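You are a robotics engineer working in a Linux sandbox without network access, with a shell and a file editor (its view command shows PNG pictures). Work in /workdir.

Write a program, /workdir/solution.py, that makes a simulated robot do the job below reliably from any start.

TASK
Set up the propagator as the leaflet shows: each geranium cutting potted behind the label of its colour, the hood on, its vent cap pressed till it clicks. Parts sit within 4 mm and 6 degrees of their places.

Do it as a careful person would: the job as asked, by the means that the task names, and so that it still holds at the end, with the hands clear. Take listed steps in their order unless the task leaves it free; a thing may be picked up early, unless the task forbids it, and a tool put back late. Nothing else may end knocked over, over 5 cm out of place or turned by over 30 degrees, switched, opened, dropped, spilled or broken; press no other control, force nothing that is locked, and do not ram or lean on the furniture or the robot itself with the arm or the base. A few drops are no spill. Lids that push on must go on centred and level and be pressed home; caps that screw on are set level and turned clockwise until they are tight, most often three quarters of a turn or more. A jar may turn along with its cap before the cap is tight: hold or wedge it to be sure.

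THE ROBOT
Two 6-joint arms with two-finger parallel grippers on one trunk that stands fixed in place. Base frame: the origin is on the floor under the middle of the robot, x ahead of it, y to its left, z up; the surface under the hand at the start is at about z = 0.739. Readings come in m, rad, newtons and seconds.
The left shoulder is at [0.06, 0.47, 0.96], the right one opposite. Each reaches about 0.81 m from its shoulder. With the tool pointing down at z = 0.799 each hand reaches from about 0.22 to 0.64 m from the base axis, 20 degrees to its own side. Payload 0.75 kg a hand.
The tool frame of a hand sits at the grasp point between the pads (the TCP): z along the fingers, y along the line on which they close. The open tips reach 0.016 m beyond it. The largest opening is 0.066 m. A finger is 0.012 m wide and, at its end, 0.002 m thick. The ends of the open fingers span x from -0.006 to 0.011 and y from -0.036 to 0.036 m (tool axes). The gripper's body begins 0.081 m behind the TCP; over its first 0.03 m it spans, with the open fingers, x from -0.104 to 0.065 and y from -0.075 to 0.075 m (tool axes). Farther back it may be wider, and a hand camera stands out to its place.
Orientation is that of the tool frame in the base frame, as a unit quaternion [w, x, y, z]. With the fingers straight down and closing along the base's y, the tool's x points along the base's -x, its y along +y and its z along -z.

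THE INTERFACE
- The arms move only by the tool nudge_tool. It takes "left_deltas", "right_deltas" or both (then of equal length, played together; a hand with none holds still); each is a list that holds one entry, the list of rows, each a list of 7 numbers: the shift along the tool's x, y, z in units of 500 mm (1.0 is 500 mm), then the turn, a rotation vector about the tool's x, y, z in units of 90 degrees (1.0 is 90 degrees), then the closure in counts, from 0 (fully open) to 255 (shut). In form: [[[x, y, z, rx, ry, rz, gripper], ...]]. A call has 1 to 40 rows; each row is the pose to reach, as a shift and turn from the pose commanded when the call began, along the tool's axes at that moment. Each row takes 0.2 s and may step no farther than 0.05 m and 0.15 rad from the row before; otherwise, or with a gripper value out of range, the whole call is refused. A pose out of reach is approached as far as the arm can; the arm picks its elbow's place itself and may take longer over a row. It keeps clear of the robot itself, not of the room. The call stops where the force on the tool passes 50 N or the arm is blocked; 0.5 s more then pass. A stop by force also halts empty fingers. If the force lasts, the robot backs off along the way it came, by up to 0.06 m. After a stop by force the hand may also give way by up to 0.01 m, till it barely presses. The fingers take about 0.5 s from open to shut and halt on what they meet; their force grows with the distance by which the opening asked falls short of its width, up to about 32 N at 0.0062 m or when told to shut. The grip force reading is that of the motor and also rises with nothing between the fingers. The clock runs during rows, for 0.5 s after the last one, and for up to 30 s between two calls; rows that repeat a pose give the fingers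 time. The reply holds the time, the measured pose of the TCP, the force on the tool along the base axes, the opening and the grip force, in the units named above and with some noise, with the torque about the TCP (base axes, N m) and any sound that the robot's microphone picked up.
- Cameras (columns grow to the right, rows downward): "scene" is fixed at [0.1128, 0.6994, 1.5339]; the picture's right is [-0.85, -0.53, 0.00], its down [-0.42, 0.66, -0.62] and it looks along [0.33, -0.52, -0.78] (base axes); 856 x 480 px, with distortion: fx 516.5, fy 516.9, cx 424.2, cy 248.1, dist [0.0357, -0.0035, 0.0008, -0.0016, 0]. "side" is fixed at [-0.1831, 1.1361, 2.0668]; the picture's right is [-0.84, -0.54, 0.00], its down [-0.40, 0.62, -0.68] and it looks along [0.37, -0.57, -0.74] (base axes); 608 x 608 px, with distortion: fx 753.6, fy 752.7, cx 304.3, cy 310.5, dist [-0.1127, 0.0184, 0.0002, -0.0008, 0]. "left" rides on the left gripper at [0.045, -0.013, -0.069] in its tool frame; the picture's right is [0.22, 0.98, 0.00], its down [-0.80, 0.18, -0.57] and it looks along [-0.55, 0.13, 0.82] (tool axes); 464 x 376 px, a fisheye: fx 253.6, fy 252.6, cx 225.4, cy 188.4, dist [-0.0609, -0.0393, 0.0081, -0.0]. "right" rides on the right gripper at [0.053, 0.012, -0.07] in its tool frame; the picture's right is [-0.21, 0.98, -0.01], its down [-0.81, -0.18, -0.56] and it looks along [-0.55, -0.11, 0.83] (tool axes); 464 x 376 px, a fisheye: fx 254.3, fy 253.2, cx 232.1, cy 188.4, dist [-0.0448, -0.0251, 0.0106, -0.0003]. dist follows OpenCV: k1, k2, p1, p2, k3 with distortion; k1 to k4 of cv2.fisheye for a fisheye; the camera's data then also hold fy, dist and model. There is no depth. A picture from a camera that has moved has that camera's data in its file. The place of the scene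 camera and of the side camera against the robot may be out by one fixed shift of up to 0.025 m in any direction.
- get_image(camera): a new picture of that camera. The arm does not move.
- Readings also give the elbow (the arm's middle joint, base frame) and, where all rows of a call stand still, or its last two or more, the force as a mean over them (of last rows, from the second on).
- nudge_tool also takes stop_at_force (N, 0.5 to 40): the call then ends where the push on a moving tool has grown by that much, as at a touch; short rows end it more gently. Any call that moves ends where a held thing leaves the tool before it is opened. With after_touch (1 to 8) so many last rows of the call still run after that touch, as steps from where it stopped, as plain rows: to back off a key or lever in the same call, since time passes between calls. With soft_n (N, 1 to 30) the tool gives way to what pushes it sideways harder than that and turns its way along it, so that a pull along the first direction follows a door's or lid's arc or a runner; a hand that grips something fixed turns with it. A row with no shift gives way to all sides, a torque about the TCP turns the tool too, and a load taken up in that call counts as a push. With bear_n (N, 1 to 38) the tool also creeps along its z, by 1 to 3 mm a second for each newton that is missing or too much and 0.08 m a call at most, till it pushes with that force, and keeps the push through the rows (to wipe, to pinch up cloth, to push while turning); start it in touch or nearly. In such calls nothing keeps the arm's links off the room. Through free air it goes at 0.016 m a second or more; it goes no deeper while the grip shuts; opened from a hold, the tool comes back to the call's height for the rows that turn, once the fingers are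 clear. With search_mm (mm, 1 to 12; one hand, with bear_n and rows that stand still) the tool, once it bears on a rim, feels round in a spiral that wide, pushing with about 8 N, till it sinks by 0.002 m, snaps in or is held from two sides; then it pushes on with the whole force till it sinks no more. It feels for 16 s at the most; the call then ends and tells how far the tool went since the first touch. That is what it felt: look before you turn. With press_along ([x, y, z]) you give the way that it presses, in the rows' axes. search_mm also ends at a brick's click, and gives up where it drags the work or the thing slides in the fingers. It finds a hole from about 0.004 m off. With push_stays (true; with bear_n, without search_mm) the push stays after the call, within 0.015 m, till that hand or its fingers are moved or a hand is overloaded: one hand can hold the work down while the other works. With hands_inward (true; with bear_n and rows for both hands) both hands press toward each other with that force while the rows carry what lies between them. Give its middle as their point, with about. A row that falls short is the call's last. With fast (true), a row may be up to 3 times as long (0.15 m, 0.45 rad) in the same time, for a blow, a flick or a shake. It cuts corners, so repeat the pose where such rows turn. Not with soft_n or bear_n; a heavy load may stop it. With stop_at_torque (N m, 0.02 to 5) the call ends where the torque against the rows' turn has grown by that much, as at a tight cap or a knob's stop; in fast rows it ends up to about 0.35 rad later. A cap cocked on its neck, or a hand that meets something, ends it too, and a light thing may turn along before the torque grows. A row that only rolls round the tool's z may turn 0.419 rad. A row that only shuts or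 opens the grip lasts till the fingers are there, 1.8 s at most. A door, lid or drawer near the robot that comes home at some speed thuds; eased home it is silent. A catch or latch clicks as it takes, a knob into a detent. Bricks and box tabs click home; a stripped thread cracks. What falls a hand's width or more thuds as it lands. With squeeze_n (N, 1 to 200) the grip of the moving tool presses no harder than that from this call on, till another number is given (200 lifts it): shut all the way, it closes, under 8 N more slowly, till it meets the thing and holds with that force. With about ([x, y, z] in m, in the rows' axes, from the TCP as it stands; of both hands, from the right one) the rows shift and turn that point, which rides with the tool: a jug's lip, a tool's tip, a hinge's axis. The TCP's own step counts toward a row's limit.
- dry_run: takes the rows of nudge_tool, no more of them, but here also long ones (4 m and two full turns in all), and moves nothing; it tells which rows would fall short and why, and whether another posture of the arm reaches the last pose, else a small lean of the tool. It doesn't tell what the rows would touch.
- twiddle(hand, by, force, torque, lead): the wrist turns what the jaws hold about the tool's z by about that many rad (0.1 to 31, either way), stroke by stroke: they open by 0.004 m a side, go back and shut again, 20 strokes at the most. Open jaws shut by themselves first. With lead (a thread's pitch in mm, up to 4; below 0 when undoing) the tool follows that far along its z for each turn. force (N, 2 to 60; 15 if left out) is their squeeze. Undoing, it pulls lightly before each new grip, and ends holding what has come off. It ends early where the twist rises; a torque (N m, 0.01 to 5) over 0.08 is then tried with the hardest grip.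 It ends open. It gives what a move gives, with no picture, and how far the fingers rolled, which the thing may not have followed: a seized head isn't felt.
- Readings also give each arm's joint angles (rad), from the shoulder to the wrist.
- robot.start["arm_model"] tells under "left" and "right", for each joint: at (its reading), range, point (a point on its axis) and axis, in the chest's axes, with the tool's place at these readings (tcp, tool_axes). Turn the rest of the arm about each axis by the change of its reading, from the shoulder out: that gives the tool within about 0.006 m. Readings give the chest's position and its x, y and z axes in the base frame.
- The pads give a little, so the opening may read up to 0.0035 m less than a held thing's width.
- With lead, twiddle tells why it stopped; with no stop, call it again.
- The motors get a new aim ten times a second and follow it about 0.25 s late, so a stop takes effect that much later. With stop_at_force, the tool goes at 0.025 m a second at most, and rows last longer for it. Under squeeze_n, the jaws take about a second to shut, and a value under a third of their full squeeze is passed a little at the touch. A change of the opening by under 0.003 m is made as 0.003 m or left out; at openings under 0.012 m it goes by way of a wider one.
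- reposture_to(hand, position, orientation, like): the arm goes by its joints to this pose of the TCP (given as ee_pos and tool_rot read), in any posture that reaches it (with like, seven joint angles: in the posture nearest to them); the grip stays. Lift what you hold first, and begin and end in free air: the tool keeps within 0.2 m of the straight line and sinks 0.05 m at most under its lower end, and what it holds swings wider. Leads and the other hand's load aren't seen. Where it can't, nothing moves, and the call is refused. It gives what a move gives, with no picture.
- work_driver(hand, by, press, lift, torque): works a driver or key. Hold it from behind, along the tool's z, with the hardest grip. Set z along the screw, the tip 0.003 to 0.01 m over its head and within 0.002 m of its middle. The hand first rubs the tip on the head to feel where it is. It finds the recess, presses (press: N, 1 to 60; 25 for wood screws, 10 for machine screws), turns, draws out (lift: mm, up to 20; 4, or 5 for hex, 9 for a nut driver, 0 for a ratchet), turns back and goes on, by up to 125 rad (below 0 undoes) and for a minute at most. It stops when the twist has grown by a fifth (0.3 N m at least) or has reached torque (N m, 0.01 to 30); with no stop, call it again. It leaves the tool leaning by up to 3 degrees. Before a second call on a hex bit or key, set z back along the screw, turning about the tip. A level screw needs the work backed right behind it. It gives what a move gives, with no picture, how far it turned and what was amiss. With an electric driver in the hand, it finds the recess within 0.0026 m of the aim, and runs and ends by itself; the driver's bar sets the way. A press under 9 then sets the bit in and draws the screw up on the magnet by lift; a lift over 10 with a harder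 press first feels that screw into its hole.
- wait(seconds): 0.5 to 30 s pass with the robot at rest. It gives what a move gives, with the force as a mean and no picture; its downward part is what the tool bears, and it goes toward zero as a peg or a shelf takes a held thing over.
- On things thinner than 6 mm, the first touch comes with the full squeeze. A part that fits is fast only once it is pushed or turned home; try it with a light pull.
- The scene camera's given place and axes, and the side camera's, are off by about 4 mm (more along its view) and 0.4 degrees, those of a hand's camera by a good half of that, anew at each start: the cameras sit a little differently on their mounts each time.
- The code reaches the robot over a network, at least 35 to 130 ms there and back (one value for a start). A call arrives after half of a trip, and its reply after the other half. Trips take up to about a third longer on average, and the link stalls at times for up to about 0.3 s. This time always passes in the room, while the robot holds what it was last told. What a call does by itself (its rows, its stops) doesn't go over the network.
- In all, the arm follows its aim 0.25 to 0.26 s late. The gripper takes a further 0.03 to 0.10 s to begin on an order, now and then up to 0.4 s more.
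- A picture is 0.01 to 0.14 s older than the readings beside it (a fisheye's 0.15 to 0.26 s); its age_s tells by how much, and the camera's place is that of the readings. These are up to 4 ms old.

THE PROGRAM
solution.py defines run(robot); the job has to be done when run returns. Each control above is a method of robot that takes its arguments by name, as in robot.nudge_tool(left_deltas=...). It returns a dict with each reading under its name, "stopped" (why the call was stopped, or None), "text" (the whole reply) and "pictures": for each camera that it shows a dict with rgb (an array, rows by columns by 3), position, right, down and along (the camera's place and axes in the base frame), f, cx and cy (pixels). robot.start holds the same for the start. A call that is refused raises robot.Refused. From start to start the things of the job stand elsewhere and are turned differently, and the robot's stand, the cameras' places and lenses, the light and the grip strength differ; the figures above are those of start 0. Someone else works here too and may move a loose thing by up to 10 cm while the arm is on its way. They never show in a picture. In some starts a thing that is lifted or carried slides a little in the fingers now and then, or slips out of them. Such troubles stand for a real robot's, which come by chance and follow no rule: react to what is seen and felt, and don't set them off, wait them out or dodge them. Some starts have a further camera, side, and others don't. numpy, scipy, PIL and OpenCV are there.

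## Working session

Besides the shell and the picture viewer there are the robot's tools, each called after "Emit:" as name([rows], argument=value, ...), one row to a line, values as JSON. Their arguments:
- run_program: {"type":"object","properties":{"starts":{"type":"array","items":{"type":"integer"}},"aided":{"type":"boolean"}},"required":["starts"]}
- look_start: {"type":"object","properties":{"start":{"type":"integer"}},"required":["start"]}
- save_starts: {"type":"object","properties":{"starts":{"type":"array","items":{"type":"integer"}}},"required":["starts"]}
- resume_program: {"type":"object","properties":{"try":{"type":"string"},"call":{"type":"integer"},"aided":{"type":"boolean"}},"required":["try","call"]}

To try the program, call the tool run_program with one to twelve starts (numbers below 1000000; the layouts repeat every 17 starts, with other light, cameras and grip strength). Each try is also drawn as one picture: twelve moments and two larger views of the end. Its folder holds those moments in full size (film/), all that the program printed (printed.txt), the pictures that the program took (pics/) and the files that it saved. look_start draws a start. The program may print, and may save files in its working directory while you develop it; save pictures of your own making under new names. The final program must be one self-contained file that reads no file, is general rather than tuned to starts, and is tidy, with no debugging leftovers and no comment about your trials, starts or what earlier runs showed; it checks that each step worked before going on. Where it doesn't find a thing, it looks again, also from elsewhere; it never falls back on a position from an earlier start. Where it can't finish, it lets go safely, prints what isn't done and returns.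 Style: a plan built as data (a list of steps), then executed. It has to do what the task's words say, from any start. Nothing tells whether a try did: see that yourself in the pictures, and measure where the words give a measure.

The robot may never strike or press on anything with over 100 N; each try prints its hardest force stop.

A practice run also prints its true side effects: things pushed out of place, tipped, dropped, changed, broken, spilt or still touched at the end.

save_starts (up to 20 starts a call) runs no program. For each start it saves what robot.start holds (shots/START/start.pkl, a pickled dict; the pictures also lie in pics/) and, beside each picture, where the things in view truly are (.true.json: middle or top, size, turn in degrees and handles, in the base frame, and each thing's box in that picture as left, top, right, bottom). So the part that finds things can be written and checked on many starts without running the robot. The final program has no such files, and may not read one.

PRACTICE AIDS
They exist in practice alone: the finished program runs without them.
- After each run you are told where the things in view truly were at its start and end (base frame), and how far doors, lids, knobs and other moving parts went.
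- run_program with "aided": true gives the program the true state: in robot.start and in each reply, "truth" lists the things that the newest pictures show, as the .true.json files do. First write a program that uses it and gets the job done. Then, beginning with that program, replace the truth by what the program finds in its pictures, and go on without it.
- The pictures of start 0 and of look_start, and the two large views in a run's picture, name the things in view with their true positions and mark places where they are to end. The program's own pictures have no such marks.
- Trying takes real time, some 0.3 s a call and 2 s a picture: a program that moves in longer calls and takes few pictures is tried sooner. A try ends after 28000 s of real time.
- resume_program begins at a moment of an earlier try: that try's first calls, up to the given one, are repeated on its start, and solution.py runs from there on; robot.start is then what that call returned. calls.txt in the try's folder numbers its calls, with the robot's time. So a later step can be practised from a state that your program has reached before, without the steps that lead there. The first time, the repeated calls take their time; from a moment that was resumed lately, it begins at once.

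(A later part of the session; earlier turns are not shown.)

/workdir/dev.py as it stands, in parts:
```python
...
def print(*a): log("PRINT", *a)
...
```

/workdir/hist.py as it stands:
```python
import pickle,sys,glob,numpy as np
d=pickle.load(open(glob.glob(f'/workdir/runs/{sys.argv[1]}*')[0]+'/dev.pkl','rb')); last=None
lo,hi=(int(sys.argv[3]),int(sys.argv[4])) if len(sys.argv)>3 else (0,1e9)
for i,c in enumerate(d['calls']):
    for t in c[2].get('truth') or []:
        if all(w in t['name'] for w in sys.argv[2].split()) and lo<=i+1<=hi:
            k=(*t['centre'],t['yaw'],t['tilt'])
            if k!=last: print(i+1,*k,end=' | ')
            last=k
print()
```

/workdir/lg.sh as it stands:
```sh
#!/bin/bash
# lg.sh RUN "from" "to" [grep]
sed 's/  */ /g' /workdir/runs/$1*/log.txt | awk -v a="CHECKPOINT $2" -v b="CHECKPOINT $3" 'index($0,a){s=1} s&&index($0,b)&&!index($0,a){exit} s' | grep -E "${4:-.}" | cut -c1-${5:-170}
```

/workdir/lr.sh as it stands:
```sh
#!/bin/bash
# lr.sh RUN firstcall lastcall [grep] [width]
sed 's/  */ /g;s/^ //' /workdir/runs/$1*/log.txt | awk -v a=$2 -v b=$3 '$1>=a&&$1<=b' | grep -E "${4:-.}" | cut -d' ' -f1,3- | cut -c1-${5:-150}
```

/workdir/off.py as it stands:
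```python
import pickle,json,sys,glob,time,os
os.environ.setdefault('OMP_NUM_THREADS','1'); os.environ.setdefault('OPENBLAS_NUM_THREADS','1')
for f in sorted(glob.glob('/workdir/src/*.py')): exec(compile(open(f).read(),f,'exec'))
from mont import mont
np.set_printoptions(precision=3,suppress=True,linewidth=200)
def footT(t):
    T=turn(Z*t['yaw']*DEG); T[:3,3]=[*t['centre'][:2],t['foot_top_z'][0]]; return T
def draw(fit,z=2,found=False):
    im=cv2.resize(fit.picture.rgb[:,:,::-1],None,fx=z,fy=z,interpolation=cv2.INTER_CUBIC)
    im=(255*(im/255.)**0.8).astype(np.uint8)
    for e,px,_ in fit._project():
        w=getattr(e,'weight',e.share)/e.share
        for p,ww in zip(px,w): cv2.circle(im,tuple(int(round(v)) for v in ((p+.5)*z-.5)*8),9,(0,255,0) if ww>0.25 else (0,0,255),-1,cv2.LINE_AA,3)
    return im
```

```bash
cd /workdir; python sm.py 015; for s in 21 29 34; do echo; ./lg.sh 015_start$s "seat cap" "withdraw" 'INSERT|SEAT|BEAR|TEXT|look|SHOWS|ROUTE|shut' 130; done; python hist.py 015_start34 "propagator base" | cut -c1-900
```

```text
## 015_start21 124:seat red pot: the red pot GONE | 133:FIND red pot 0.76+0.92 e1 | 222:ins-picu | 229:ins-picu | 343:ins-rela | 446:heard: snap | 561:Not done: press cap
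## 015_start29 78:seat pink pot: the pink pot GONE | 87:FIND pink pot 0.76+1.00 e3 | 111:seat white pot: the white pot GONE | 120:FIND white pot 0.75+0.99 e2 | 364:ins-pula | 406:ins-ho | 412:ins-ho | 419:ins-ho | 425:ins-ho | 432:ins-ho | 476:heard: snap | 481:press cap: the base GONE | 492:FIND base 0.37+0.54 e3 | 494:press cap: the base GONE | 503:FIND base 0.38+0.52 e3 | 505:press cap: the base GONE | 514:FIND base 0.36+0.54 e3 | 516:press cap: the base GONE | 525:FIND base 0.37+0.53 e3 | 527:press cap: the base GONE | 536:FIND base 0.35+0.52 e4 | 538:press cap: the base GONE | 547:FIND base 0.37+0.53 e4 | 549:press cap: the base GONE | 561:Not done: press cap
## 015_start34 48:ins-gr | 131:seat red pot: the red pot GONE | 140:FIND red pot 0.82+0.98 e4 | 371:ins-whla | 385:relay-ca | 432:ins-ho | 438:ins-ho | 470:ins-ca | 491:heard: snap | 511:press cap: the base GONE | 522:FIND base 0.29+0.60 e6 | 565:press cap: the base GONE | 576:FIND base 0.29+0.59 e6 | 588:left hand out of reach, approached as far as the arm can: row 1 (row 1 | 603:left hand out of reach, approached as far as the arm can: row 1 (row 1 | 618:left hand out of reach, approached as far as the arm can: row 1 (row 1 | 622:Not done: press cap

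417 682.6 ROUTE cap 13.0 ('left', 45, 0.0, False) 2s
419 687.3 look#119 l cap n1 0.96 err[-0.4 -2. -0. ] yaw0 tilt 0/0
422 690.4 look#120 l cap n1 0.85 err[-0.2 -2.2 -0.1] yaw0 tilt 0/0
424 692.1 look#121 l cap n1 0.52 err[-0.4 -2.1 -0.1] yaw0 tilt 0/0
427 698.9 shut gap 30.3
429 701.7 look#122 l cap n1 0.22 err[-1.2 -1.8 -0.4] yaw0 tilt 1/1
429 701.7 look#122 l cap n1 0.27 err[-1.2 -1.8 -0.4] yaw0 tilt 1/1
431 705.0 look#123 l base n5 0.79 base:0.1 err[-0.6 -1.6 0.7] yaw-0 tilt 0/0
431 705.0 look#123 l cap n1 0.27 err[-0.1 -1.7 -0.6] yaw0 tilt 1/1
431 705.0 look#123 l cap n1 0.22 err[-0.1 -1.7 -0.6] yaw0 tilt 1/1
433 708.0 look#124 l base n9 0.54 base:0.0 pink pot:0.4 white pot:0.1 err[-0.5 -1.6 0.7] yaw-0 tilt 0/0
433 708.0 look#124 l cap n1 0.28 err[-0.2 -2.1 -0.8] yaw0 tilt 0/1
433 708.0 look#124 l cap n1 0.29 err[-0.2 -2.1 -0.8] yaw0 tilt 0/1
435 710.6 look#125 l base n9 0.57 base:0.0 pink pot:0.5 white pot:0.2 err[-0.5 -1.4 0.7] yaw-0 tilt 0/0
435 710.6 look#125 l cap n1 0.28 err[-0.6 -1.9 -0.8] yaw0 tilt 0/1
435 710.6 look#125 l cap n1 0.31 err[-0.6 -1.9 -0.8] yaw0 tilt 0/1
436 712.3 INSERT cap True [0. 1. 4.4]
440 716.3 look#126 l base n9 0.71 base:0.0 grid:0.4 red pot:0.3 red label:0.0 err[ 0.3 -0.9 0.7] yaw-0 tilt 0/0
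440 716.3 SHOWS cap True 1.00
440 716.3 SEAT cap True [0.2 0.8 3.2] 1 err[ 0.4 -1.4 -0.4] yaw0 tilt 1/0
442 719.7 look#127 l base n12 0.64 base:0.0 red label:0.0 hood:0.5 err[-0.4 -0.8 0.7] yaw-0 tilt 0/0
443 724.8 shut gap 0.0
446 731.7 TEXT nudge_tool heard: snap
446 731.7 BEAR 12 [ 0.6 0.1 -1.9 -0.1 -0.4 0.1] [ 2.2 -0.4 14.9]
447 734.7 BEAR 20 [ 0.8 -0.4 0.2 -0.3 -0.6 0. ] [-3.3 0.8 22.9]
448 737.7 BEAR 27 [ 1.3 -0.7 -0. -0.4 -0.8 0.1] [-3.4 2. 29.1]
449 740.7 BEAR 33 [ 2.4 -1.3 0.5 -0.6 -1. 0. ] [-4. 2.2 38.7]
450 743.6 BEAR 38 [ 1.6 -0.9 -0.8 -0.4 -0.7 0. ] [-4.6 1.7 38.8]
453 746.4 look#128 l base n12 0.59 base:0.1 red label:0.3 hood:0.4 err[-0.9 -1.5 0.7] yaw0 tilt 0/0
453 746.4 SHOWS cap True 1.00
457 750.8 look#129 l base n12 0.62 base:0.0 red label:0.2 hood:0.4 err[-1.1 -1.7 0.7] yaw0 tilt 0/0
458 755.9 shut gap 0.0
461 762.9 BEAR 12 [ 1.3 -0.3 -0.8 -0.2 -0.6 0.1] [ 3.5 -1. 15.3]
462 765.9 BEAR 20 [ 1.3 -0.7 -0.1 -0.4 -0.8 0. ] [ 0.3 0.7 24.9]
463 768.9 BEAR 27 [ 1.6 0.3 -0.2 -0.3 -0.6 0.1] [-4.2 1.2 28.7]
464 771.9 BEAR 33 [ 2.1 -1.1 0.1 -0.4 -0.8 0. ] [-4.3 1.6 35. ]
465 774.9 BEAR 38 [ 1.1 -0.6 0.4 -0.4 -0.7 0. ] [-4.1 1.1 42. ]
468 777.6 look#130 l base n12 0.59 base:0.1 red label:0.4 hood:0.4 err[-0.7 -0.6 0.7] yaw0 tilt 0/0
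468 777.6 SHOWS cap True 1.00
472 782.1 look#131 l base n12 0.63 base:0.0 red label:0.2 hood:0.5 err[ 0. -0.6 0.7] yaw0 tilt 0/0
473 787.2 shut gap 0.0
476 794.2 BEAR 12 [ 1.2 -0.6 0.2 -0.4 -0.6 0.1] [ 1.7 -1.1 15. ]
477 797.1 BEAR 20 [ 1.5 -1.2 -0.2 -0.5 -0.7 0. ] [-1.5 0.8 22.8]
478 800.1 BEAR 27 [ 0.6 -0.3 -0.3 -0.3 -0.6 0. ] [-2.7 0.4 31.4]
479 803.1 BEAR 33 [ 1.8 -1. 0.5 -0.4 -0.8 0. ] [-4.5 1.5 35.5]
480 806.1 BEAR 38 [ 2.4 -0.2 -0.5 -0.4 -0.8 0.1] [-4.9 2.5 40.8]
483 808.9 look#132 l base n12 0.60 base:0.2 red label:0.3 hood:0.4 err[-0.5 -1.1 0.7] yaw0 tilt 0/0
483 808.9 SHOWS cap True 1.00
487 813.3 look#133 l base n12 0.59 base:0.1 red label:0.0 hood:0.4 err[-0.8 -1.5 0.8] yaw0 tilt 0/0
488 818.5 shut gap 0.0
491 825.5 BEAR 12 [ 1.3 -0.7 -0.6 -0.2 -0.5 0. ] [ 2.2 -1.7 15. ]
492 828.4 BEAR 20 [ 1.4 -0.8 0.4 -0.5 -1. 0. ] [-0.7 -0.7 22.4]
493 831.4 BEAR 27 [ 1.1 -0.6 -0.2 -0.3 -0.6 0. ] [-2.5 1.2 28.6]
494 834.4 BEAR 33 [ 1.8 -1. -0.3 -0.4 -0.8 0. ] [-4.5 2.6 35.4]
495 837.4 BEAR 38 [ 0.8 -0.4 0.3 -0.3 -0.6 0. ] [-3.8 1.8 40.6]
498 840.3 look#134 l base n12 0.59 base:0.1 red label:0.0 hood:0.4 err[-0.5 -1.2 0.8] yaw0 tilt 0/0
498 840.3 SHOWS cap True 1.00
502 844.7 look#135 l base n12 0.63 base:0.0 red label:0.2 hood:0.5 err[ 0. -1.2 0.8] yaw0 tilt 0/0
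503 849.9 shut gap 0.0
506 856.9 BEAR 12 [ 1.5 -1.3 -1.7 -0.5 -0.6 0. ] [ 2.7 -1.9 14.9]
507 859.9 BEAR 20 [ 0.9 -0.5 -0.1 -0.3 -0.6 0. ] [-0.5 0.9 22.4]
508 862.9 BEAR 27 [ 1.9 0.5 -0.1 -0.4 -0.9 0.1] [-3.2 1.7 31.7]
509 865.8 BEAR 33 [ 0.8 -0.4 0.3 -0.3 -0.6 0. ] [-5.8 2.6 34.3]
510 868.8 BEAR 38 [ 2. -1.5 -0.1 -0.6 -0.8 0.2] [-5.6 1.9 40.3]
513 871.6 look#136 l base n12 0.59 base:0.1 red label:0.3 hood:0.5 err[-0. -0.7 0.7] yaw-0 tilt 0/0
513 871.6 SHOWS cap True 1.00
517 876.0 look#137 l base n12 0.61 base:0.0 red label:0.0 hood:0.5 err[-0.6 -1.2 0.8] yaw-0 tilt 0/0
518 881.9 shut gap 0.0
521 888.9 BEAR 12 [ 2.7 -1.1 0.1 -0.3 -0.8 -0. ] [ 1.3 -0.5 14.8]
522 891.8 BEAR 20 [ 0. -0. 0. -0.2 -0.4 -0.2] [-1.4 0.6 22.6]
523 894.8 BEAR 27 [ 1.3 -0.7 0.3 -0.4 -0.7 -0.1] [-3.8 1.4 28.7]
524 897.8 BEAR 33 [ 2.6 -0.3 -0.5 -0.5 -1. 0.1] [-3.4 1.8 35.7]
525 900.8 BEAR 38 [ 0.2 -0.5 -0.8 -0.3 -0.3 0. ] [-6.2 1.8 39.4]
528 903.6 look#138 l base n12 0.63 base:0.1 red label:0.3 err[-0.6 -1.7 0.8] yaw-0 tilt 0/0
528 903.6 SHOWS cap True 1.00
532 908.1 look#139 l base n12 0.63 base:0.1 red label:0.0 err[-0.2 -1.7 0.8] yaw-0 tilt 0/0
533 913.2 shut gap 0.0
536 920.1 BEAR 12 [ 2.2 -1.2 -0.5 -0.4 -0.7 0. ] [-0.5 -0.1 14.9]
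537 923.1 BEAR 20 [ 0.6 0.1 0.1 -0.2 -0.6 -0. ] [-1.6 0.7 20.8]
538 926.1 BEAR 27 [ 1.6 -0.9 -0.6 -0.4 -0.7 -0. ] [-2.6 0.9 31.2]
539 929.1 BEAR 33 [ 2.3 -1.3 0.6 -0.5 -0.9 0.1] [-4.2 0.9 36.4]
540 932.1 BEAR 38 [ 0.7 -0.4 -0.7 -0.3 -0.4 -0. ] [-4.5 2.1 40.3]
543 934.9 look#140 l base n12 0.63 base:0.1 red label:0.0 err[-1.3 -1.4 0.9] yaw0 tilt 0/0
543 934.9 SHOWS cap True 1.00
547 939.3 look#141 l base n11 0.64 base:0.0 hood:0.5 err[-0.6 -1.7 0.9] yaw0 tilt 0/0
548 944.3 shut gap 0.0
551 951.3 BEAR 12 [ 1.1 -0.6 -0.9 -0.2 -0.4 -0. ] [ 2.4 -0.6 16. ]
552 954.3 BEAR 20 [ 1.6 -0.5 0.8 -0.3 -0.8 -0. ] [-1.4 0.1 21.3]
553 957.3 BEAR 27 [ 1.6 -0.9 0.1 -0.5 -0.8 -0. ] [-3.8 1.2 29.9]
554 960.3 BEAR 33 [ 1.2 -0.7 -1.3 -0.4 -0.7 0. ] [-3.4 0.9 35.7]
555 963.3 BEAR 38 [ 2.4 -1.4 0.7 -0.5 -0.8 -0. ] [-3.5 0.5 41.6]
558 966.1 look#142 l base n12 0.60 base:0.1 red label:0.0 err[-1.1 -2. 0.9] yaw0 tilt 0/0
558 966.1 SHOWS cap True 1.00

443 722.1 ROUTE cap 10.4 ('left', 34, 0.0, False) 0s
445 724.8 look#129 l cap n1 1.00 err[ 3.5 -0.7 1. ] yaw0 tilt 0/0
448 728.0 look#130 l cap n1 1.00 err[ 4.2 -1.3 1. ] yaw0 tilt 0/0
450 729.7 look#131 l cap n1 1.00 err[ 4.2 -1.1 1. ] yaw0 tilt 0/0
453 736.4 shut gap 29.1
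455 739.1 look#132 l cap n1 0.44 err[ 3.7 -0.5 0.8] yaw0 tilt 1/0
455 739.1 look#132 l cap n1 0.56 err[ 3.7 -0.5 0.8] yaw0 tilt 1/0
457 742.1 look#133 l base n7 0.76 base:0.1 err[ 3.1 -1.4 1.2] yaw-0 tilt 0/0
457 742.1 look#133 l cap n1 0.44 err[ 2.9 -1. 0.1] yaw0 tilt 1/1
457 742.1 look#133 l cap n1 0.44 err[ 2.9 -1. 0.1] yaw0 tilt 1/1
459 744.9 look#134 l base n7 0.68 base:0.0 err[ 2.8 -1.7 1.2] yaw-0 tilt 0/0
459 744.9 look#134 l cap n1 0.40 err[ 2.6 -1. -0.1] yaw0 tilt 0/1
459 744.9 look#134 l cap n1 0.60 err[ 1.4 -0.7 1.6] yaw0 tilt 1/1
461 747.3 look#135 l base n8 0.69 base:0.0 err[ 2.5 -1.4 1.2] yaw-0 tilt 0/0
461 747.3 look#135 l cap n1 0.65 err[ 1.9 -0.8 1.5] yaw0 tilt 1/1
463 749.8 look#136 l base n9 0.70 base:0.0 pink label:0.2 err[ 2.4 -1.2 1.2] yaw-0 tilt 0/0
463 749.8 look#136 l cap n1 0.78 err[ 2.1 -0.8 1.8] yaw0 tilt 0/2
464 751.5 INSERT cap True [ 0.3 -0.3 5.1]
468 755.5 look#137 l base n10 0.72 base:0.1 red label:0.4 err[ 2.6 -1.5 1.2] yaw0 tilt 0/0
468 755.5 SHOWS cap True 1.00
468 755.5 SEAT cap True [0.7 0.9 2.7] 1 err[ 3.4 -0.9 -0.6] yaw0 tilt 1/0
470 758.4 look#138 l base n12 0.58 base:0.1 red label:0.5 purple label:0.5 hood:0.4 err[ 2.8 -1.5 1.2] yaw-0 tilt 0/0
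471 763.6 shut gap 0.0
474 770.3 BEAR 12 [ 2.1 -1. -0.5 -0.3 -0.7 -0. ] [ 0.6 0.4 15.3]
475 773.2 BEAR 20 [ 1.8 -1.3 -0.6 -0.5 -0.8 -0. ] [ 0.1 0.4 22. ]
476 776.2 TEXT nudge_tool heard: snap
476 776.2 BEAR 27 [ 1.9 -1. -1.1 -0.5 -0.9 -0.1] [ 0.6 0.4 29.4]
477 779.2 BEAR 33 [ 2.5 -1.8 0.2 -0.7 -0.9 -0. ] [ 1. -0.5 36.6]
478 782.1 BEAR 38 [ 1.8 -1.3 0.1 -0.6 -0.8 0. ] [ 0.5 -1. 39.9]
481 784.9 look#139 l base n12 0.49 base:0.2 red label:0.5 pink label:0.1 hood:0.2 err[1.8 0.5 1.2] yaw-0 tilt 0/0
481 784.9 look#139 l base n12 0.49 base:0.2 red label:0.5 pink label:0.1 hood:0.2 err[1.8 0.5 1.2] yaw-0 tilt 0/0
494 812.8 look#145 l base n12 0.36 base:0.0 red label:0.5 pink label:0.0 hood:0.1 err[ 3.1 -2.3 1.3] yaw0 tilt 0/0
494 812.8 look#145 l base n12 0.36 base:0.0 red label:0.5 pink label:0.0 hood:0.2 err[ 3.1 -2.3 1.3] yaw0 tilt 0/0
505 838.5 look#151 l base n12 0.39 base:0.0 red label:0.4 pink label:0.0 hood:0.2 err[ 2.9 -2.6 1.3] yaw0 tilt 0/0
505 838.5 look#151 l base n12 0.38 base:0.0 red label:0.4 pink label:0.0 hood:0.2 err[ 2.9 -2.6 1.3] yaw0 tilt 0/0
516 864.3 look#157 l base n12 0.37 base:0.0 red label:0.3 pink label:0.0 hood:0.2 err[ 2.7 -2.5 1.3] yaw0 tilt 0/0
516 864.3 look#157 l base n12 0.38 base:0.0 red label:0.3 pink label:0.0 hood:0.2 err[ 2.7 -2.5 1.3] yaw0 tilt 0/0
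527 890.3 look#163 l base n12 0.39 base:0.0 red label:0.3 pink label:0.1 hood:0.2 err[ 2.4 -3.3 1.3] yaw0 tilt 0/0
527 890.3 look#163 l base n12 0.36 base:0.0 red label:0.3 pink label:0.0 hood:0.2 err[ 2.4 -3.3 1.3] yaw0 tilt 0/0
538 915.5 look#169 l base n12 0.38 base:0.0 red label:0.4 pink label:0.0 hood:0.1 err[ 2.5 -3.9 1.4] yaw0 tilt 0/0
538 915.5 look#169 l base n12 0.38 base:0.0 red label:0.4 pink label:0.0 hood:0.1 err[ 2.5 -3.9 1.4] yaw0 tilt 0/0
549 941.2 look#175 l base n12 0.36 base:0.0 red label:0.4 pink label:0.0 purple label:0.4 hood:0.1 err[ 2.3 -3.8 1.4] yaw0 tilt 0/
549 941.2 look#175 l base n12 0.36 base:0.0 red label:0.4 pink label:0.1 purple label:0.4 hood:0.1 err[ 2.3 -3.8 1.4] yaw0 tilt 0/
560 966.8 look#181 l base n12 0.38 base:0.0 red label:0.4 pink label:0.0 purple label:0.4 hood:0.2 err[ 2.3 -4. 1.4] yaw0 tilt 0/0
560 966.8 look#181 l base n12 0.38 base:0.0 red label:0.4 pink label:0.0 purple label:0.4 hood:0.2 err[ 2.3 -4. 1.4] yaw0 tilt 0/0

449 791.9 ROUTE cap 3.1 ('left', 21, 0.0, False) 0s
451 795.5 look#126 l cap n1 1.00 err[ 0.4 -5. 0.8] yaw0 tilt 0/0
454 798.5 look#127 l cap n1 0.97 err[-0. -4.1 0.8] yaw0 tilt 0/0
456 800.3 look#128 l cap n1 1.00 err[ 0.6 -4.2 0.8] yaw0 tilt 0/0
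459 807.4 shut gap 28.4
461 810.0 look#129 l cap n1 0.96 err[ 1. -3.3 1.7] yaw0 tilt 1/0
463 812.9 look#130 l base n7 0.65 base:0.2 purple label:0.2 err[ 1.4 -4.8 1.9] yaw-1 tilt 0/0
463 812.9 look#130 l cap n1 1.00 err[ 0.2 -3.8 2.2] yaw0 tilt 0/1
465 815.7 look#131 l base n7 0.57 base:0.2 grid:0.2 purple label:0.3 err[ 2. -4.6 1.9] yaw-1 tilt 0/0
465 815.7 look#131 l cap n1 0.96 err[ 0.1 -3.3 2.1] yaw0 tilt 0/1
467 818.2 look#132 l base n7 0.58 base:0.2 grid:0.2 purple label:0.4 err[ 1.8 -4.5 1.9] yaw-1 tilt 0/0
467 818.2 look#132 l cap n1 0.96 err[ 0.5 -3.9 1.5] yaw0 tilt 0/1
469 820.5 look#133 l base n7 0.60 base:0.2 grid:0.2 purple label:0.4 err[ 1.8 -4.6 1.9] yaw-1 tilt 0/0
469 820.5 look#133 l cap n1 1.00 err[ 0.2 -3.4 1.8] yaw0 tilt 0/1
470 822.5 INSERT cap False [1.1 1.3 8.2]
472 824.1 look#134 l base n8 0.70 base:0.2 err[ 1.9 -4.9 1.9] yaw-1 tilt 0/0
472 824.1 look#134 l cap n1 0.96 err[-0.2 -4. 2.7] yaw0 tilt 0/1
474 826.8 look#135 l base n7 0.62 base:0.2 grid:0.2 err[ 1.8 -4.8 1.9] yaw-1 tilt 0/0
474 826.8 look#135 l cap n1 1.00 err[ 0.3 -3.6 1.8] yaw0 tilt 0/1
476 829.1 look#136 l base n7 0.59 base:0.3 grid:0.2 purple label:0.5 err[ 1.8 -4.7 1.9] yaw-1 tilt 0/0
476 829.1 look#136 l cap n1 0.96 err[ 0.1 -3.8 2.3] yaw0 tilt 0/1
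478 831.5 look#137 l base n7 0.60 base:0.2 grid:0.2 purple label:0.5 err[ 1.9 -4.8 1.9] yaw-1 tilt 0/0
478 831.5 look#137 l cap n1 0.96 err[ 0.6 -3.5 1.9] yaw0 tilt 0/1
479 833.4 INSERT cap True [1.1 0. 5.3]
483 837.6 look#138 l base n9 0.65 base:0.2 err[ 1.2 -5.1 1.9] yaw-0 tilt 0/0
483 837.6 SHOWS cap True 1.00
483 837.6 SEAT cap True [1.3 0.8 2. ] 0 err[ 1.8 -4.9 -0.3] yaw0 tilt 0/0
485 839.9 look#139 l base n8 0.70 base:0.1 grid:0.3 err[ 0.9 -4.9 1.9] yaw-0 tilt 0/0
486 845.3 shut gap 0.0
489 852.0 BEAR 12 [ 2.5 -1.8 -1.5 -0.5 -0.8 -0. ] [-2.7 2.5 14.1]
490 855.0 BEAR 20 [ 3.6 -2.6 0.6 -1.1 -1.4 0.1] [-2.9 2.9 22.1]
491 858.0 TEXT nudge_tool heard: snap
491 858.0 BEAR 27 [ 3.3 -3. -1. -1.4 -1.4 0.2] [-5.4 2.6 29.7]
492 861.0 BEAR 33 [ 3.7 -2.7 -0.7 -1.2 -1.6 0. ] [-9.1 6. 37.2]
493 864.1 BEAR 38 [ 3.6 -1.9 -0.5 -1.2 -1.4 0.2] [-11.2 7.6 43.1]
496 867.7 look#140 l base n8 0.61 base:0.2 grid:0.4 purple label:0.3 err[ 2. -3.6 1.9] yaw-1 tilt 0/0
496 867.7 SHOWS cap True 1.00
500 872.3 look#141 l base n8 0.67 base:0.2 grid:0.2 purple label:0.3 err[ 0.7 -4.2 1.9] yaw-1 tilt 0/0
501 877.3 shut gap 0.0
504 884.2 BEAR 12 [ 3.9 -1.9 0.1 -1.2 -1.2 0.4] [-0.7 0. 16.1]
505 887.2 BEAR 20 [ 2.5 -1.9 -1.3 -0.8 -1. 0.1] [-3.9 1.4 20.9]
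506 890.2 BEAR 27 [ 3.9 -3.3 0.3 -1.5 -1.7 0.1] [-6.3 3.8 30.6]
507 893.2 BEAR 33 [ 4. -1.7 -0.4 -1.3 -1.6 0.1] [-8.4 5.2 36.7]
508 896.2 BEAR 38 [ 3.9 -2.8 0.1 -1.3 -1.7 0. ] [-11.7 7.3 43.4]
511 899.1 look#142 l base n8 0.04 base:0.0 grid:0.0 pink pot:0.0 purple pot:0.0 white pot:0.2 purple label:0.0 hood:0.1 cap:0.0 er
511 899.1 look#142 l base n9 0.57 base:0.2 grid:0.3 purple label:0.4 err[-12.3 -20.2 1.9] yaw-4 tilt 0/0
524 930.3 look#148 l base n9 0.60 base:0.0 grid:0.4 purple label:0.4 hood:0.5 err[ 1.1 -5.6 1.9] yaw-0 tilt 0/0
525 935.4 shut gap 0.0
528 941.9 BEAR 12 [ 2.5 -1.4 -1.4 -0.6 -0.9 0. ] [ 1.2 -0.9 15.3]
529 944.9 BEAR 20 [ 3.4 -2. 1. -0.9 -1.5 -0. ] [-3.7 2.5 19.8]
530 947.9 BEAR 27 [ 3.6 -2.8 -1.4 -1.1 -1.6 0. ] [-4.8 2.5 29.5]
531 950.9 BEAR 33 [ 4.4 -2.3 0.4 -1.3 -1.8 0. ] [-6.9 4.5 38.3]
532 953.9 BEAR 38 [ 2.9 -2.1 -0.4 -1. -1.3 0. ] [-9.6 6.7 41.9]
535 957.6 look#149 l base n9 0.61 base:0.0 grid:0.1 purple label:0.4 hood:0.5 err[ 0.4 -4.6 1.9] yaw-0 tilt 0/0
535 957.6 SHOWS cap True 1.00
539 962.2 look#150 l base n9 0.62 base:0.0 purple label:0.1 err[ 0.2 -4.9 1.9] yaw-1 tilt 0/0
540 967.3 shut gap 0.0
543 974.2 BEAR 12 [ 3.1 -2.2 -0. -0.8 -1.2 -0.1] [ 1.8 -1.9 15. ]
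544 977.2 BEAR 20 [ 3.4 -1.7 -0.1 -1. -1.2 0.1] [-0.8 -0.4 21.7]
545 980.3 BEAR 27 [ 3.3 -2.6 -0.4 -1.2 -1.5 0.1] [-5.5 2.9 27.6]
546 983.3 BEAR 33 [ 3.7 -2.7 -0.3 -1.3 -1.7 0. ] [-6.2 2.9 35.9]
547 986.3 BEAR 38 [ 3.2 -2.2 -0.6 -1. -1.6 -0.1] [-9.9 6.6 43.6]
550 990.0 look#151 l base n8 0.65 base:0.0 grid:0.3 err[ 1.7 -5.8 1.9] yaw-1 tilt 0/0
550 990.0 SHOWS cap True 1.00
554 994.6 look#152 l base n9 0.62 base:0.0 purple label:0.0 err[-0.3 -4.6 1.9] yaw0 tilt 0/0
555 999.9 shut gap 0.0
558 1006.9 BEAR 12 [ 3.9 -1. -0.4 -0.9 -1.2 0.2] [-1.7 -0.3 12.9]
559 1009.9 BEAR 20 [ 4.2 -2.1 -0.6 -1.2 -1.5 -0. ] [-2.3 0.1 21.6]
560 1013.0 BEAR 27 [ 3.5 -2.8 0.1 -1.1 -1.5 -0.1] [-3. 0.3 30.1]
561 1016.0 BEAR 33 [ 3.2 -2.5 -0.1 -1.2 -1.5 0. ] [-6.3 2.3 35.4]
562 1019.0 BEAR 38 [ 3.7 -1.9 -0.2 -1.1 -1.6 0. ] [-8.5 5. 42. ]
565 1021.9 look#153 l base n9 0.06 base:0.0 grid:0.0 pink pot:0.1 purple pot:0.0 white pot:0.2 pink label:0.0 purple label:0.0 hoo
565 1021.9 look#153 l base n9 0.53 base:0.2 purple label:0.1 err[ -9.3 -27.6 1.9] yaw-3 tilt 0/0
578 1053.6 look#159 l base n7 0.64 base:0.0 err[ 1.4 -5.1 1.9] yaw-0 tilt 0/0
579 1058.8 shut gap 0.0
582 1065.5 BEAR 12 [ 3.3 -1.7 -1. -0.7 -1.4 -0.1] [-0.5 0.9 14.9]
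583 1068.5 BEAR 20 [ 3.8 -2.6 -0.6 -1.1 -1.5 0.1] [-5. 3.8 22. ]
584 1071.5 BEAR 27 [ 5.2 -2.6 -0.8 -1.5 -2. -0. ] [-5.9 4.5 30.4]
585 1074.5 BEAR 33 [ 3.2 -2. -0.8 -1.1 -1.6 0.1] [-9.5 6.5 36.5]
586 1077.6 BEAR 38 [ 4. -2.7 -0.1 -1.2 -1.7 0. ] [-12.1 8.3 42.7]
588 1081.3 TEXT nudge_tool left hand out of reach, approached as far as the arm can: row 1 (row 1: the arm can't take that pose fr
589 1081.3 look#160 l base n8 0.52 base:0.1 grid:0.4 white pot:0.4 hood:0.4 err[ 0.7 -3.8 1.9] yaw-0 tilt 0/0
589 1081.3 SHOWS cap True 0.91
593 1085.9 look#161 l base n8 0.65 base:0.1 white pot:0.5 purple label:0.5 err[-1.3 -2.9 2. ] yaw0 tilt 0/0
594 1090.9 shut gap 0.0
597 1097.6 BEAR 12 [ 3.4 -2.4 -0.4 -1. -1.4 0.1] [-0.4 0.8 14.3]
598 1100.6 BEAR 20 [ 4. -2.6 -0.4 -1.2 -1.7 0.1] [-2.7 2.1 22.8]
599 1103.7 BEAR 27 [ 4.3 -2.7 -0.5 -1.2 -1.8 0.1] [-8.1 6.7 29.1]
600 1106.7 BEAR 33 [ 4.2 -2.7 0.1 -1.2 -2.1 -0.1] [-9.7 5.9 36.9]
601 1109.7 BEAR 38 [ 3.8 -2.4 -1.4 -1.1 -1.6 0.1] [-10.1 6.6 45.5]
603 1113.4 TEXT nudge_tool left hand out of reach, approached as far as the arm can: row 1 (row 1: the arm can't take that pose fr
604 1113.4 look#162 l base n8 0.60 base:0.1 grid:0.4 purple label:0.4 err[ 0.1 -3.5 2. ] yaw-1 tilt 0/0
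604 1113.4 SHOWS cap True 0.91
608 1117.9 look#163 l base n8 0.59 base:0.0 grid:0.5 white pot:0.2 purple label:0.1 err[-1. -3.7 2. ] yaw0 tilt 0/0
609 1123.0 shut gap 0.0
612 1129.9 BEAR 12 [ 3.5 -2. -1.4 -1.2 -1.4 0.4] [-0.5 -0.3 13.8]
613 1132.9 BEAR 20 [ 3.9 -1.8 -0.9 -1. -1.5 0.1] [-4.9 4.1 20.2]
614 1135.9 BEAR 27 [ 4.6 -3.1 -0.7 -1.3 -2. -0. ] [-6.4 2.3 29.1]
615 1138.9 BEAR 33 [ 3.9 -2.4 -0.4 -1.2 -1.8 0.1] [-10.1 5.4 36.7]
616 1141.9 BEAR 38 [ 4. -2.4 -0.5 -1. -1.7 0. ] [-11.3 7.4 42.2]
618 1145.6 TEXT nudge_tool left hand out of reach, approached as far as the arm can: row 1 (row 1: the arm can't take that pose fr
619 1145.6 look#164 l base n8 0.57 base:0.1 grid:0.4 white pot:0.4 purple label:0.4 err[-0.5 -3.6 2. ] yaw-0 tilt 0/0
619 1145.6 SHOWS cap True 0.91
1 0.521 0.179 0.761 -89.0 0 | 46 0.521 0.179 0.762 -89.0 0 | 47 0.522 0.178 0.762 -89.0 0 | 48 0.523 0.177 0.762 -89.0 0 | 52 0.522 0.178 0.762 -89.0 0 | 54 0.523 0.178 0.762 -89.0 0 | 78 0.523 0.178 0.761 -89.0 0 | 211 0.527 0.178 0.761 -89.0 0 | 260 0.525 0.181 0.761 -90.0 0 | 283 0.524 0.181 0.761 -90.0 0 | 438 0.523 0.181 0.761 -91.0 0 | 444 0.521 0.181 0.761 -91.0 0 | 479 0.522 0.18 0.761 -91.0 0 | 489 0.523 0.178 0.761 -91.0 0 | 490 0.526 0.176 0.761 -90.0 0 | 491 0.529 0.172 0.761 -89.0 0 | 492 0.532 0.169 0.761 -89.0 0 | 493 0.535 0.167 0.761 -88.0 0 | 494 0.523 0.177 0.761 -89.0 0 | 497 0.526 0.175 0.761 -89.0 0 | 498 0.525 0.177 0.761 -89.0 0 | 504 0.525 0.175 0.761 -89.0 0 | 505 0.528 0.173 0.761 -89.0 0 | 506 0.531 0.17 0.761 -88.0 0 | 507 0.534 0.167 0.761 -87.0 0 | 508 0.537 0.164 0.761 -87.0 0 | 509 0.525 0.176 0.761 -88.0 0 | 510 0.538 0.193 0.761 -86.0 0 | 512 0.552 0.18
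```

```bash
cd /workdir; python hist.py 015_start29 "vent cap" 463 480; ./lr.sh 015_start29 398 413 'move|look|INS' 125;  python hist.py 015_start29 "clear hood" 400 413; python hist.py 015_start29 "propagator base" 400 413; ./lr.sh 015_start29 414 443 'INS|SEAT'
```

```text
463 0.457 0.196 0.889 -74.0 2 | 464 0.458 0.197 0.884 -75.0 1 | 465 0.458 0.196 0.884 -73.0 0 | 474 0.459 0.195 0.884 -73.0 0 | 475 0.462 0.193 0.884 -73.0 1 | 476 0.464 0.192 0.883 -72.0 0 | 477 0.466 0.19 0.883 -72.0 0 | 478 0.468 0.189 0.883 -72.0 0 | 479 0.457 0.196 0.883 -73.0 0 | 
399 move l [642.3 317.7 139.1] miss [ -3.4 -0.8 -10.3 0.2 1.1 -0.2] F [-0.9 0.6 -7.7]
400 look#121 l hood n1 0.49 err[ 2.9 -1.3 2.2] yaw1 tilt 1/1
401 move l [464.9 282.9 178.9] miss [ 0.3 -2. 5. -0.1 -0.5 -0.1] F [ 0.6 -0.6 2.1]
402 look#122 l base n8 0.71 base:0.2 red label:0.2 err[ 3.5 -1.6 1.2] yaw0 tilt 0/0
402 look#122 l hood n1 0.68 err[ 2.4 -1.1 1.4] yaw-0 tilt 0/1
403 move l [468.4 283.4 152.8] miss [1.3 1. 0.1 0. 0. 0.1] F [ 2.1 -1.4 2. ]
405 move l [466.2 280.7 139.2] miss [ 2.6 -1. 4.8 -0.4 -0.5 0.5] F [ 8.5 -3.3 0.6]
406 move l [464.6 282.4 136.8] miss [ 4.5 -1.1 7. -0.7 -1.1 0.1] F [ 6.9 -5.1 5.4]
406 INSERT hood False [3.1 6. 7. ]
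407 move l [465.5 283.2 178.9] miss [ 1. 1.3 -3. 0.2 0.1 0.2] F [ 0.6 -0.4 -7.8]
408 look#123 l base n8 0.69 base:0.3 red label:0.3 err[ 3. -1.8 1.2] yaw0 tilt 0/0
408 look#123 l hood n1 0.70 err[ 2. -1.4 1.4] yaw-0 tilt 0/0
409 move l [468. 283.2 152.7] miss [ 0.6 0.6 3.1 0.1 -0.1 0. ] F [ 1.2 -0.6 2.1]
411 move l [466.2 280.8 137. ] miss [ 2.2 -1.4 7.2 -0.7 -0.4 0.1] F [ 7.5 -4.6 -0.5]
412 move l [464.6 282.5 134.6] miss [ 5. -2.7 8.2 -0.7 -1.1 0. ] F [ 3.1 -3.6 12.3]
412 INSERT hood False [4.3 7. 6.1]
413 move l [465.1 283. 178.7] miss [-0.8 1.3 1.1 -0. 0.1 -0.3] F [-0.3 0.6 -7.4]
400 0.631 0.318 0.831 -91.0 1 | 401 0.459 0.282 0.887 -93.0 1 | 403 0.461 0.287 0.856 -92.0 3 | 404 0.466 0.28 0.85 -92.0 2 | 405 0.463 0.28 0.847 -92.0 1 | 406 0.463 0.281 0.847 -92.0 1 | 407 0.46 0.286 0.879 -92.0 0 | 409 0.46 0.286 0.859 -92.0 3 | 410 0.467 0.281 0.849 -92.0 1 | 411 0.463 0.279 0.847 -92.0 2 | 412 0.464 0.28 0.847 -92.0 1 | 413 0.458 0.285 0.883 -93.0 0 | 
400 0.458 0.285 0.769 -93.0 0 | 
419 INSERT hood False [5.1 5.9 6.6]
425 INSERT hood False [6.2 5.7 6.6]
432 INSERT hood False [4.8 6.2 6.6]
439 INSERT hood True [2.3 2.3 2.2]
443 SEAT hood True [ 0.7 -0.5 -0.4] 0 err[ 2.4 -1. 0.7] yaw1 tilt 0/0
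```

```bash
cd /workdir && ./lr.sh 015_start21 200 240 'move|look|INS|shut|ROUTE' 105 | cut -d' ' -f1- | sed 's/ l \[/ [/' | head -36;  python hist.py 015_start21 "pink cutting" 205 240; python hist.py 015_start21 "propagator base" 200 240
```

```text
200 move [510. 359. 142.6] miss [ 0.1 -0.1 -1.4 -0. 0.4 0.1] F [-1.4 1.2 -4.6]
202 look#61 l base n6 0.86 err[ 1.9 -1.7 0.9] yaw1 tilt 0/0
202 ROUTE pink cutting 7.1 ('left', 28, 0.0, False) 1s
204 move [542.6 -18.1 169.1] miss [-4.1 0.4 -2.5 0.5 0.4 0.2] F [-9.8 12.4 -2.2]
205 look#62 l pink cutting n1 0.86 err[ 0.1 -4.3 0.9] yaw0 tilt 0/0
207 move [478.4 -11.1 84.5] miss [ 1.5 -4.1 -0.1 -0.3 -0.1 -0.1] F [ 2.5 -2.1 2.8]
208 look#63 l pink cutting n0 None err[ 0.1 -4.3 0.9] yaw0 tilt 0/0
209 move [493.8 -20. 50.9] miss [-0.3 1.8 -2.2 0.4 0.3 -0.1] F [-7.6 11.4 2.6]
210 look#64 l pink cutting n0 None err[ 0.1 -4.3 0.9] yaw0 tilt 0/0
211 move [499.1 -23.1 39.4] miss [ 0.3 0.1 -0.4 0.1 -0.1 -0.3] F [-7.6 8.9 2.4]
212 move [502.7 -25.2 31.5] miss [-0. 0. -0.6 -0. -0. 0. ] F [-9.3 12.1 1.8]
213 shut gap 38.7
214 move [503.9 -26. 72.5] miss [-0. -0.4 -1.8 -0.2 0.2 -0.2] F [-1.6 0.5 -5.6]
216 move [512.1 293.5 129.5] miss [ 1.8 -0.5 3.6 -0.1 -0.6 0.4] F [ 1.5 -2.4 3.8]
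217 look#66 l base n3 0.92 err[ 2. -1. 0.9] yaw1 tilt 0/0
218 move [512.2 294.7 98.5] miss [ 1. -1.2 0.5 -0. -0.3 0.2] F [ 2.8 -2.3 2.2]
219 move [511.4 295.4 83.6] miss [ 0.9 -0.7 1.2 -0.1 -0.1 -0.1] F [ 1.7 -1.5 3.4]
220 move [511.4 295.4 77.1] miss [ 0.8 -0.5 0.6 -0.1 -0.2 -0.1] F [ 0.7 -1.8 2.9]
221 move [511.5 295.3 70.6] miss [ 1. 0.1 3.5 -0.1 -0.4 -0.2] F [-0.4 -1.7 5.5]
222 move [511.5 295.2 64.1] miss [ 2.8 1.4 6.1 0.3 -0.6 -0.6] F [-2.6 2.1 9.8]
222 INSERT pink cutting False [-1.6 3. 23.8]
223 move [512.3 294.2 129.5] miss [ 0. 0.5 0.1 0.1 -0.3 -0.1] F [-0.3 1.6 -5.4]
224 look#67 l base n3 0.88 err[ 1.9 -2.9 0.9] yaw1 tilt 0/0
225 move [512.1 292.8 98.5] miss [ 0.7 -1.2 1.1 -0. 0. 0.1] F [ 1.3 -0.7 2.4]
226 move [511.6 293.5 83.2] miss [ 1.1 -1.4 2. -0.1 -0.3 0.3] F [ 2.3 -1. 2.8]
227 move [511.6 293.4 76.7] miss [ 1.3 -1.2 1.6 0. -0.3 0.3] F [ 1.7 -1.2 3.5]
228 move [511.6 293.3 70.2] miss [ 1.6 -0.5 0.8 0. -0.2 -0. ] F [ 0.5 -0.4 2.3]
229 move [511.6 293.3 63.7] miss [ 2.4 -0.9 5.6 -0.1 -0.4 -0.1] F [ 1.7 -1.1 7.4]
229 INSERT pink cutting False [ 0.8 2.2 22.8]
230 move [512.1 292.2 129.5] miss [-0.3 1. 1.4 0. 0.1 0.2] F [-2. 1.6 -4.5]
231 look#68 l base n3 0.88 err[ 1.9 -2.7 0.9] yaw1 tilt 0/0
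232 move [512.1 293. 98.6] miss [ 2.3 -1.2 2. -0.1 -0.2 -0. ] F [ 2.8 -2.1 2.6]
233 move [510.4 293.9 97.1] miss [ 1.6 -2. 2.1 -0.3 -0.2 -0.2] F [ 1.4 -1.9 3.5]
234 move [510.4 294.4 82.3] miss [ 1.5 -1.3 1.9 -0.3 -0.4 -0. ] F [ 1.5 -1.1 1.1]
235 move [510.4 294.4 75.8] miss [ 1.6 -1.1 1.3 -0.2 -0.3 0. ] F [ 0.9 -0.7 2. ]
236 move [510.4 294.3 69.3] miss [ 1.1 -0.7 0.8 -0.2 -0.3 0.2] F [ 2.3 -1.5 2.6]
205 0.501 -0.02 0.797 -75.0 0 | 213 0.5 -0.02 0.797 -75.0 0 | 214 0.501 -0.02 0.835 -75.0 0 | 216 0.51 0.289 0.869 15.0 7 | 218 0.509 0.291 0.835 15.0 7 | 219 0.508 0.291 0.821 15.0 7 | 220 0.508 0.292 0.814 14.0 7 | 221 0.508 0.292 0.811 14.0 6 | 222 0.508 0.293 0.81 13.0 4 | 223 0.507 0.291 0.87 13.0 4 | 225 0.507 0.288 0.84 14.0 4 | 226 0.507 0.289 0.825 14.0 4 | 227 0.507 0.289 0.818 14.0 4 | 228 0.508 0.289 0.811 14.0 4 | 229 0.509 0.29 0.81 14.0 4 | 230 0.506 0.29 0.871 14.0 3 | 232 0.508 0.288 0.841 14.0 4 | 233 0.506 0.289 0.84 14.0 4 | 234 0.507 0.289 0.825 14.0 4 | 235 0.506 0.29 0.817 14.0 4 | 236 0.506 0.29 0.811 14.0 4 | 237 0.507 0.29 0.81 14.0 4 | 238 0.509 0.29 0.809 14.0 0 | 239 0.508 0.291 0.809 14.0 0 | 
200 0.497 0.326 0.77 -90.0 0 | 
```

```bash
cd /workdir && cat > gaps.py <<'E'
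import pickle,sys,glob
d=pickle.load(open(sorted(glob.glob(f'/workdir/runs/{sys.argv[1]}*'))[0]+'/dev.pkl','rb')); s=sys.argv[2]
print(*['%d:%.1f/%.0f'%(i+1,c[2][s+'_finger_gap']*1e3,c[2][s+'_finger_force']) for i,c in enumerate(d['calls']) if int(sys.argv[3])<=i+1<=int(sys.argv[4]) and s+'_finger_gap' in c[2]])
E
python gaps.py 015_start21 left 212 239; cat > slides.py <<'E'
# how held things move in the hand, by the truth
import pickle,sys,glob,re,numpy as np
from scipy.spatial.transform import Rotation as R
for f in sorted(sum((glob.glob(f'/workdir/runs/{a}*') for a in sys.argv[1:]),[])):
    C=pickle.load(open(f+'/dev.pkl','rb'))['calls']; o=[]; held=None
    for i,(name,kw,r) in enumerate(C):
        if name!='nudge_tool' or not r.get('truth'): continue
        s='left' if 'left_deltas' in kw else 'right'; shut=kw[s+'_deltas'][0][-1][6]==255
        q=r[s+'_tool_rot']; rel=lambda t:R.from_quat([*q[1:],q[0]]).inv().apply(np.subtract(t['centre'],r[s+'_ee_pos']))*1e3
        if not shut:
            if held and held[0]==s: held=None
            continue
        if 'squeeze_n' in kw and r[s+'_finger_gap']>.0005:
            t=min((t for t in r['truth'] if 'base' not in t['name']),key=lambda t:np.linalg.norm(rel(t))); held=[s,t['name'],rel(t),t['tilt'],r[s+'_finger_gap']]
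        elif held and held[0]==s:
            c=[t for t in r['truth'] if t['name']==held[1]]
            if c:
                t=min(c,key=lambda t:np.linalg.norm(rel(t))); d=rel(t)-held[2]
                if np.linalg.norm(d)>5.5: o.append('%d %s %s tilt%d gap%+.1f'%(i+1,held[1].split()[-1],d.round().astype(int),t['tilt'],1e3*(r[s+'_finger_gap']-held[4])))
                held[2:]=rel(t),t['tilt'],r[s+'_finger_gap']
    print(f.split('/')[-1],' | '.join(o))
E
python slides.py 014 015; python see.py 015_start21 3 1 65r 66r 67r
```

```text
212:62.8/0 213:38.7/6 214:38.7/6 216:38.7/5 218:38.7/5 219:38.7/5 220:38.5/5 221:38.7/5 222:39.0/6 223:38.4/5 225:38.4/4 226:38.4/5 227:38.4/5 228:38.4/5 229:38.5/5 230:38.5/5 232:38.5/6 233:38.5/5 234:38.5/5 235:38.5/5 236:38.5/5 237:38.5/5 238:58.5/0 239:58.3/0
014_start0 43 grid [ 4 -5  5] tilt1 gap+0.0 | 220 cutting [-4 -6 -1] tilt0 gap+0.0
014_start4 45 grid [2 3 4] tilt1 gap+0.0 | 73 grid [ 0 -1 -6] tilt5 gap+0.4
014_start9 44 grid [ 1 13  1] tilt1 gap+0.0 | 89 pot [7 0 1] tilt1 gap+0.0 | 112 pot [2 7 1] tilt1 gap+0.0 | 157 pot [5 3 1] tilt1 gap+0.0 | 245 cutting [ 4  6 -2] tilt0 gap+0.0 | 268 cutting [ 8 -6 -2] tilt1 gap+0.0 | 291 cutting [-1 -9  0] tilt1 gap+0.0 | 315 label [ 4 -1  4] tilt1 gap+0.0
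015_start21 145 pot [ 1  6 -2] tilt1 gap+0.0 | 168 cutting [-6 -2  2] tilt2 gap-0.1 | 216 cutting [-10   6  28] tilt7 gap+0.0 | 376 label [-5  2 -5] tilt1 gap+0.0
015_start29 
015_start34 71 pot [10  1  0] tilt0 gap+0.0 | 202 cutting [ 5 11  2] tilt0 gap+0.0 | 203 cutting [-7 -1 -6] tilt1 gap+0.0 | 228 cutting [-4  0  8] tilt2 gap-0.4
```

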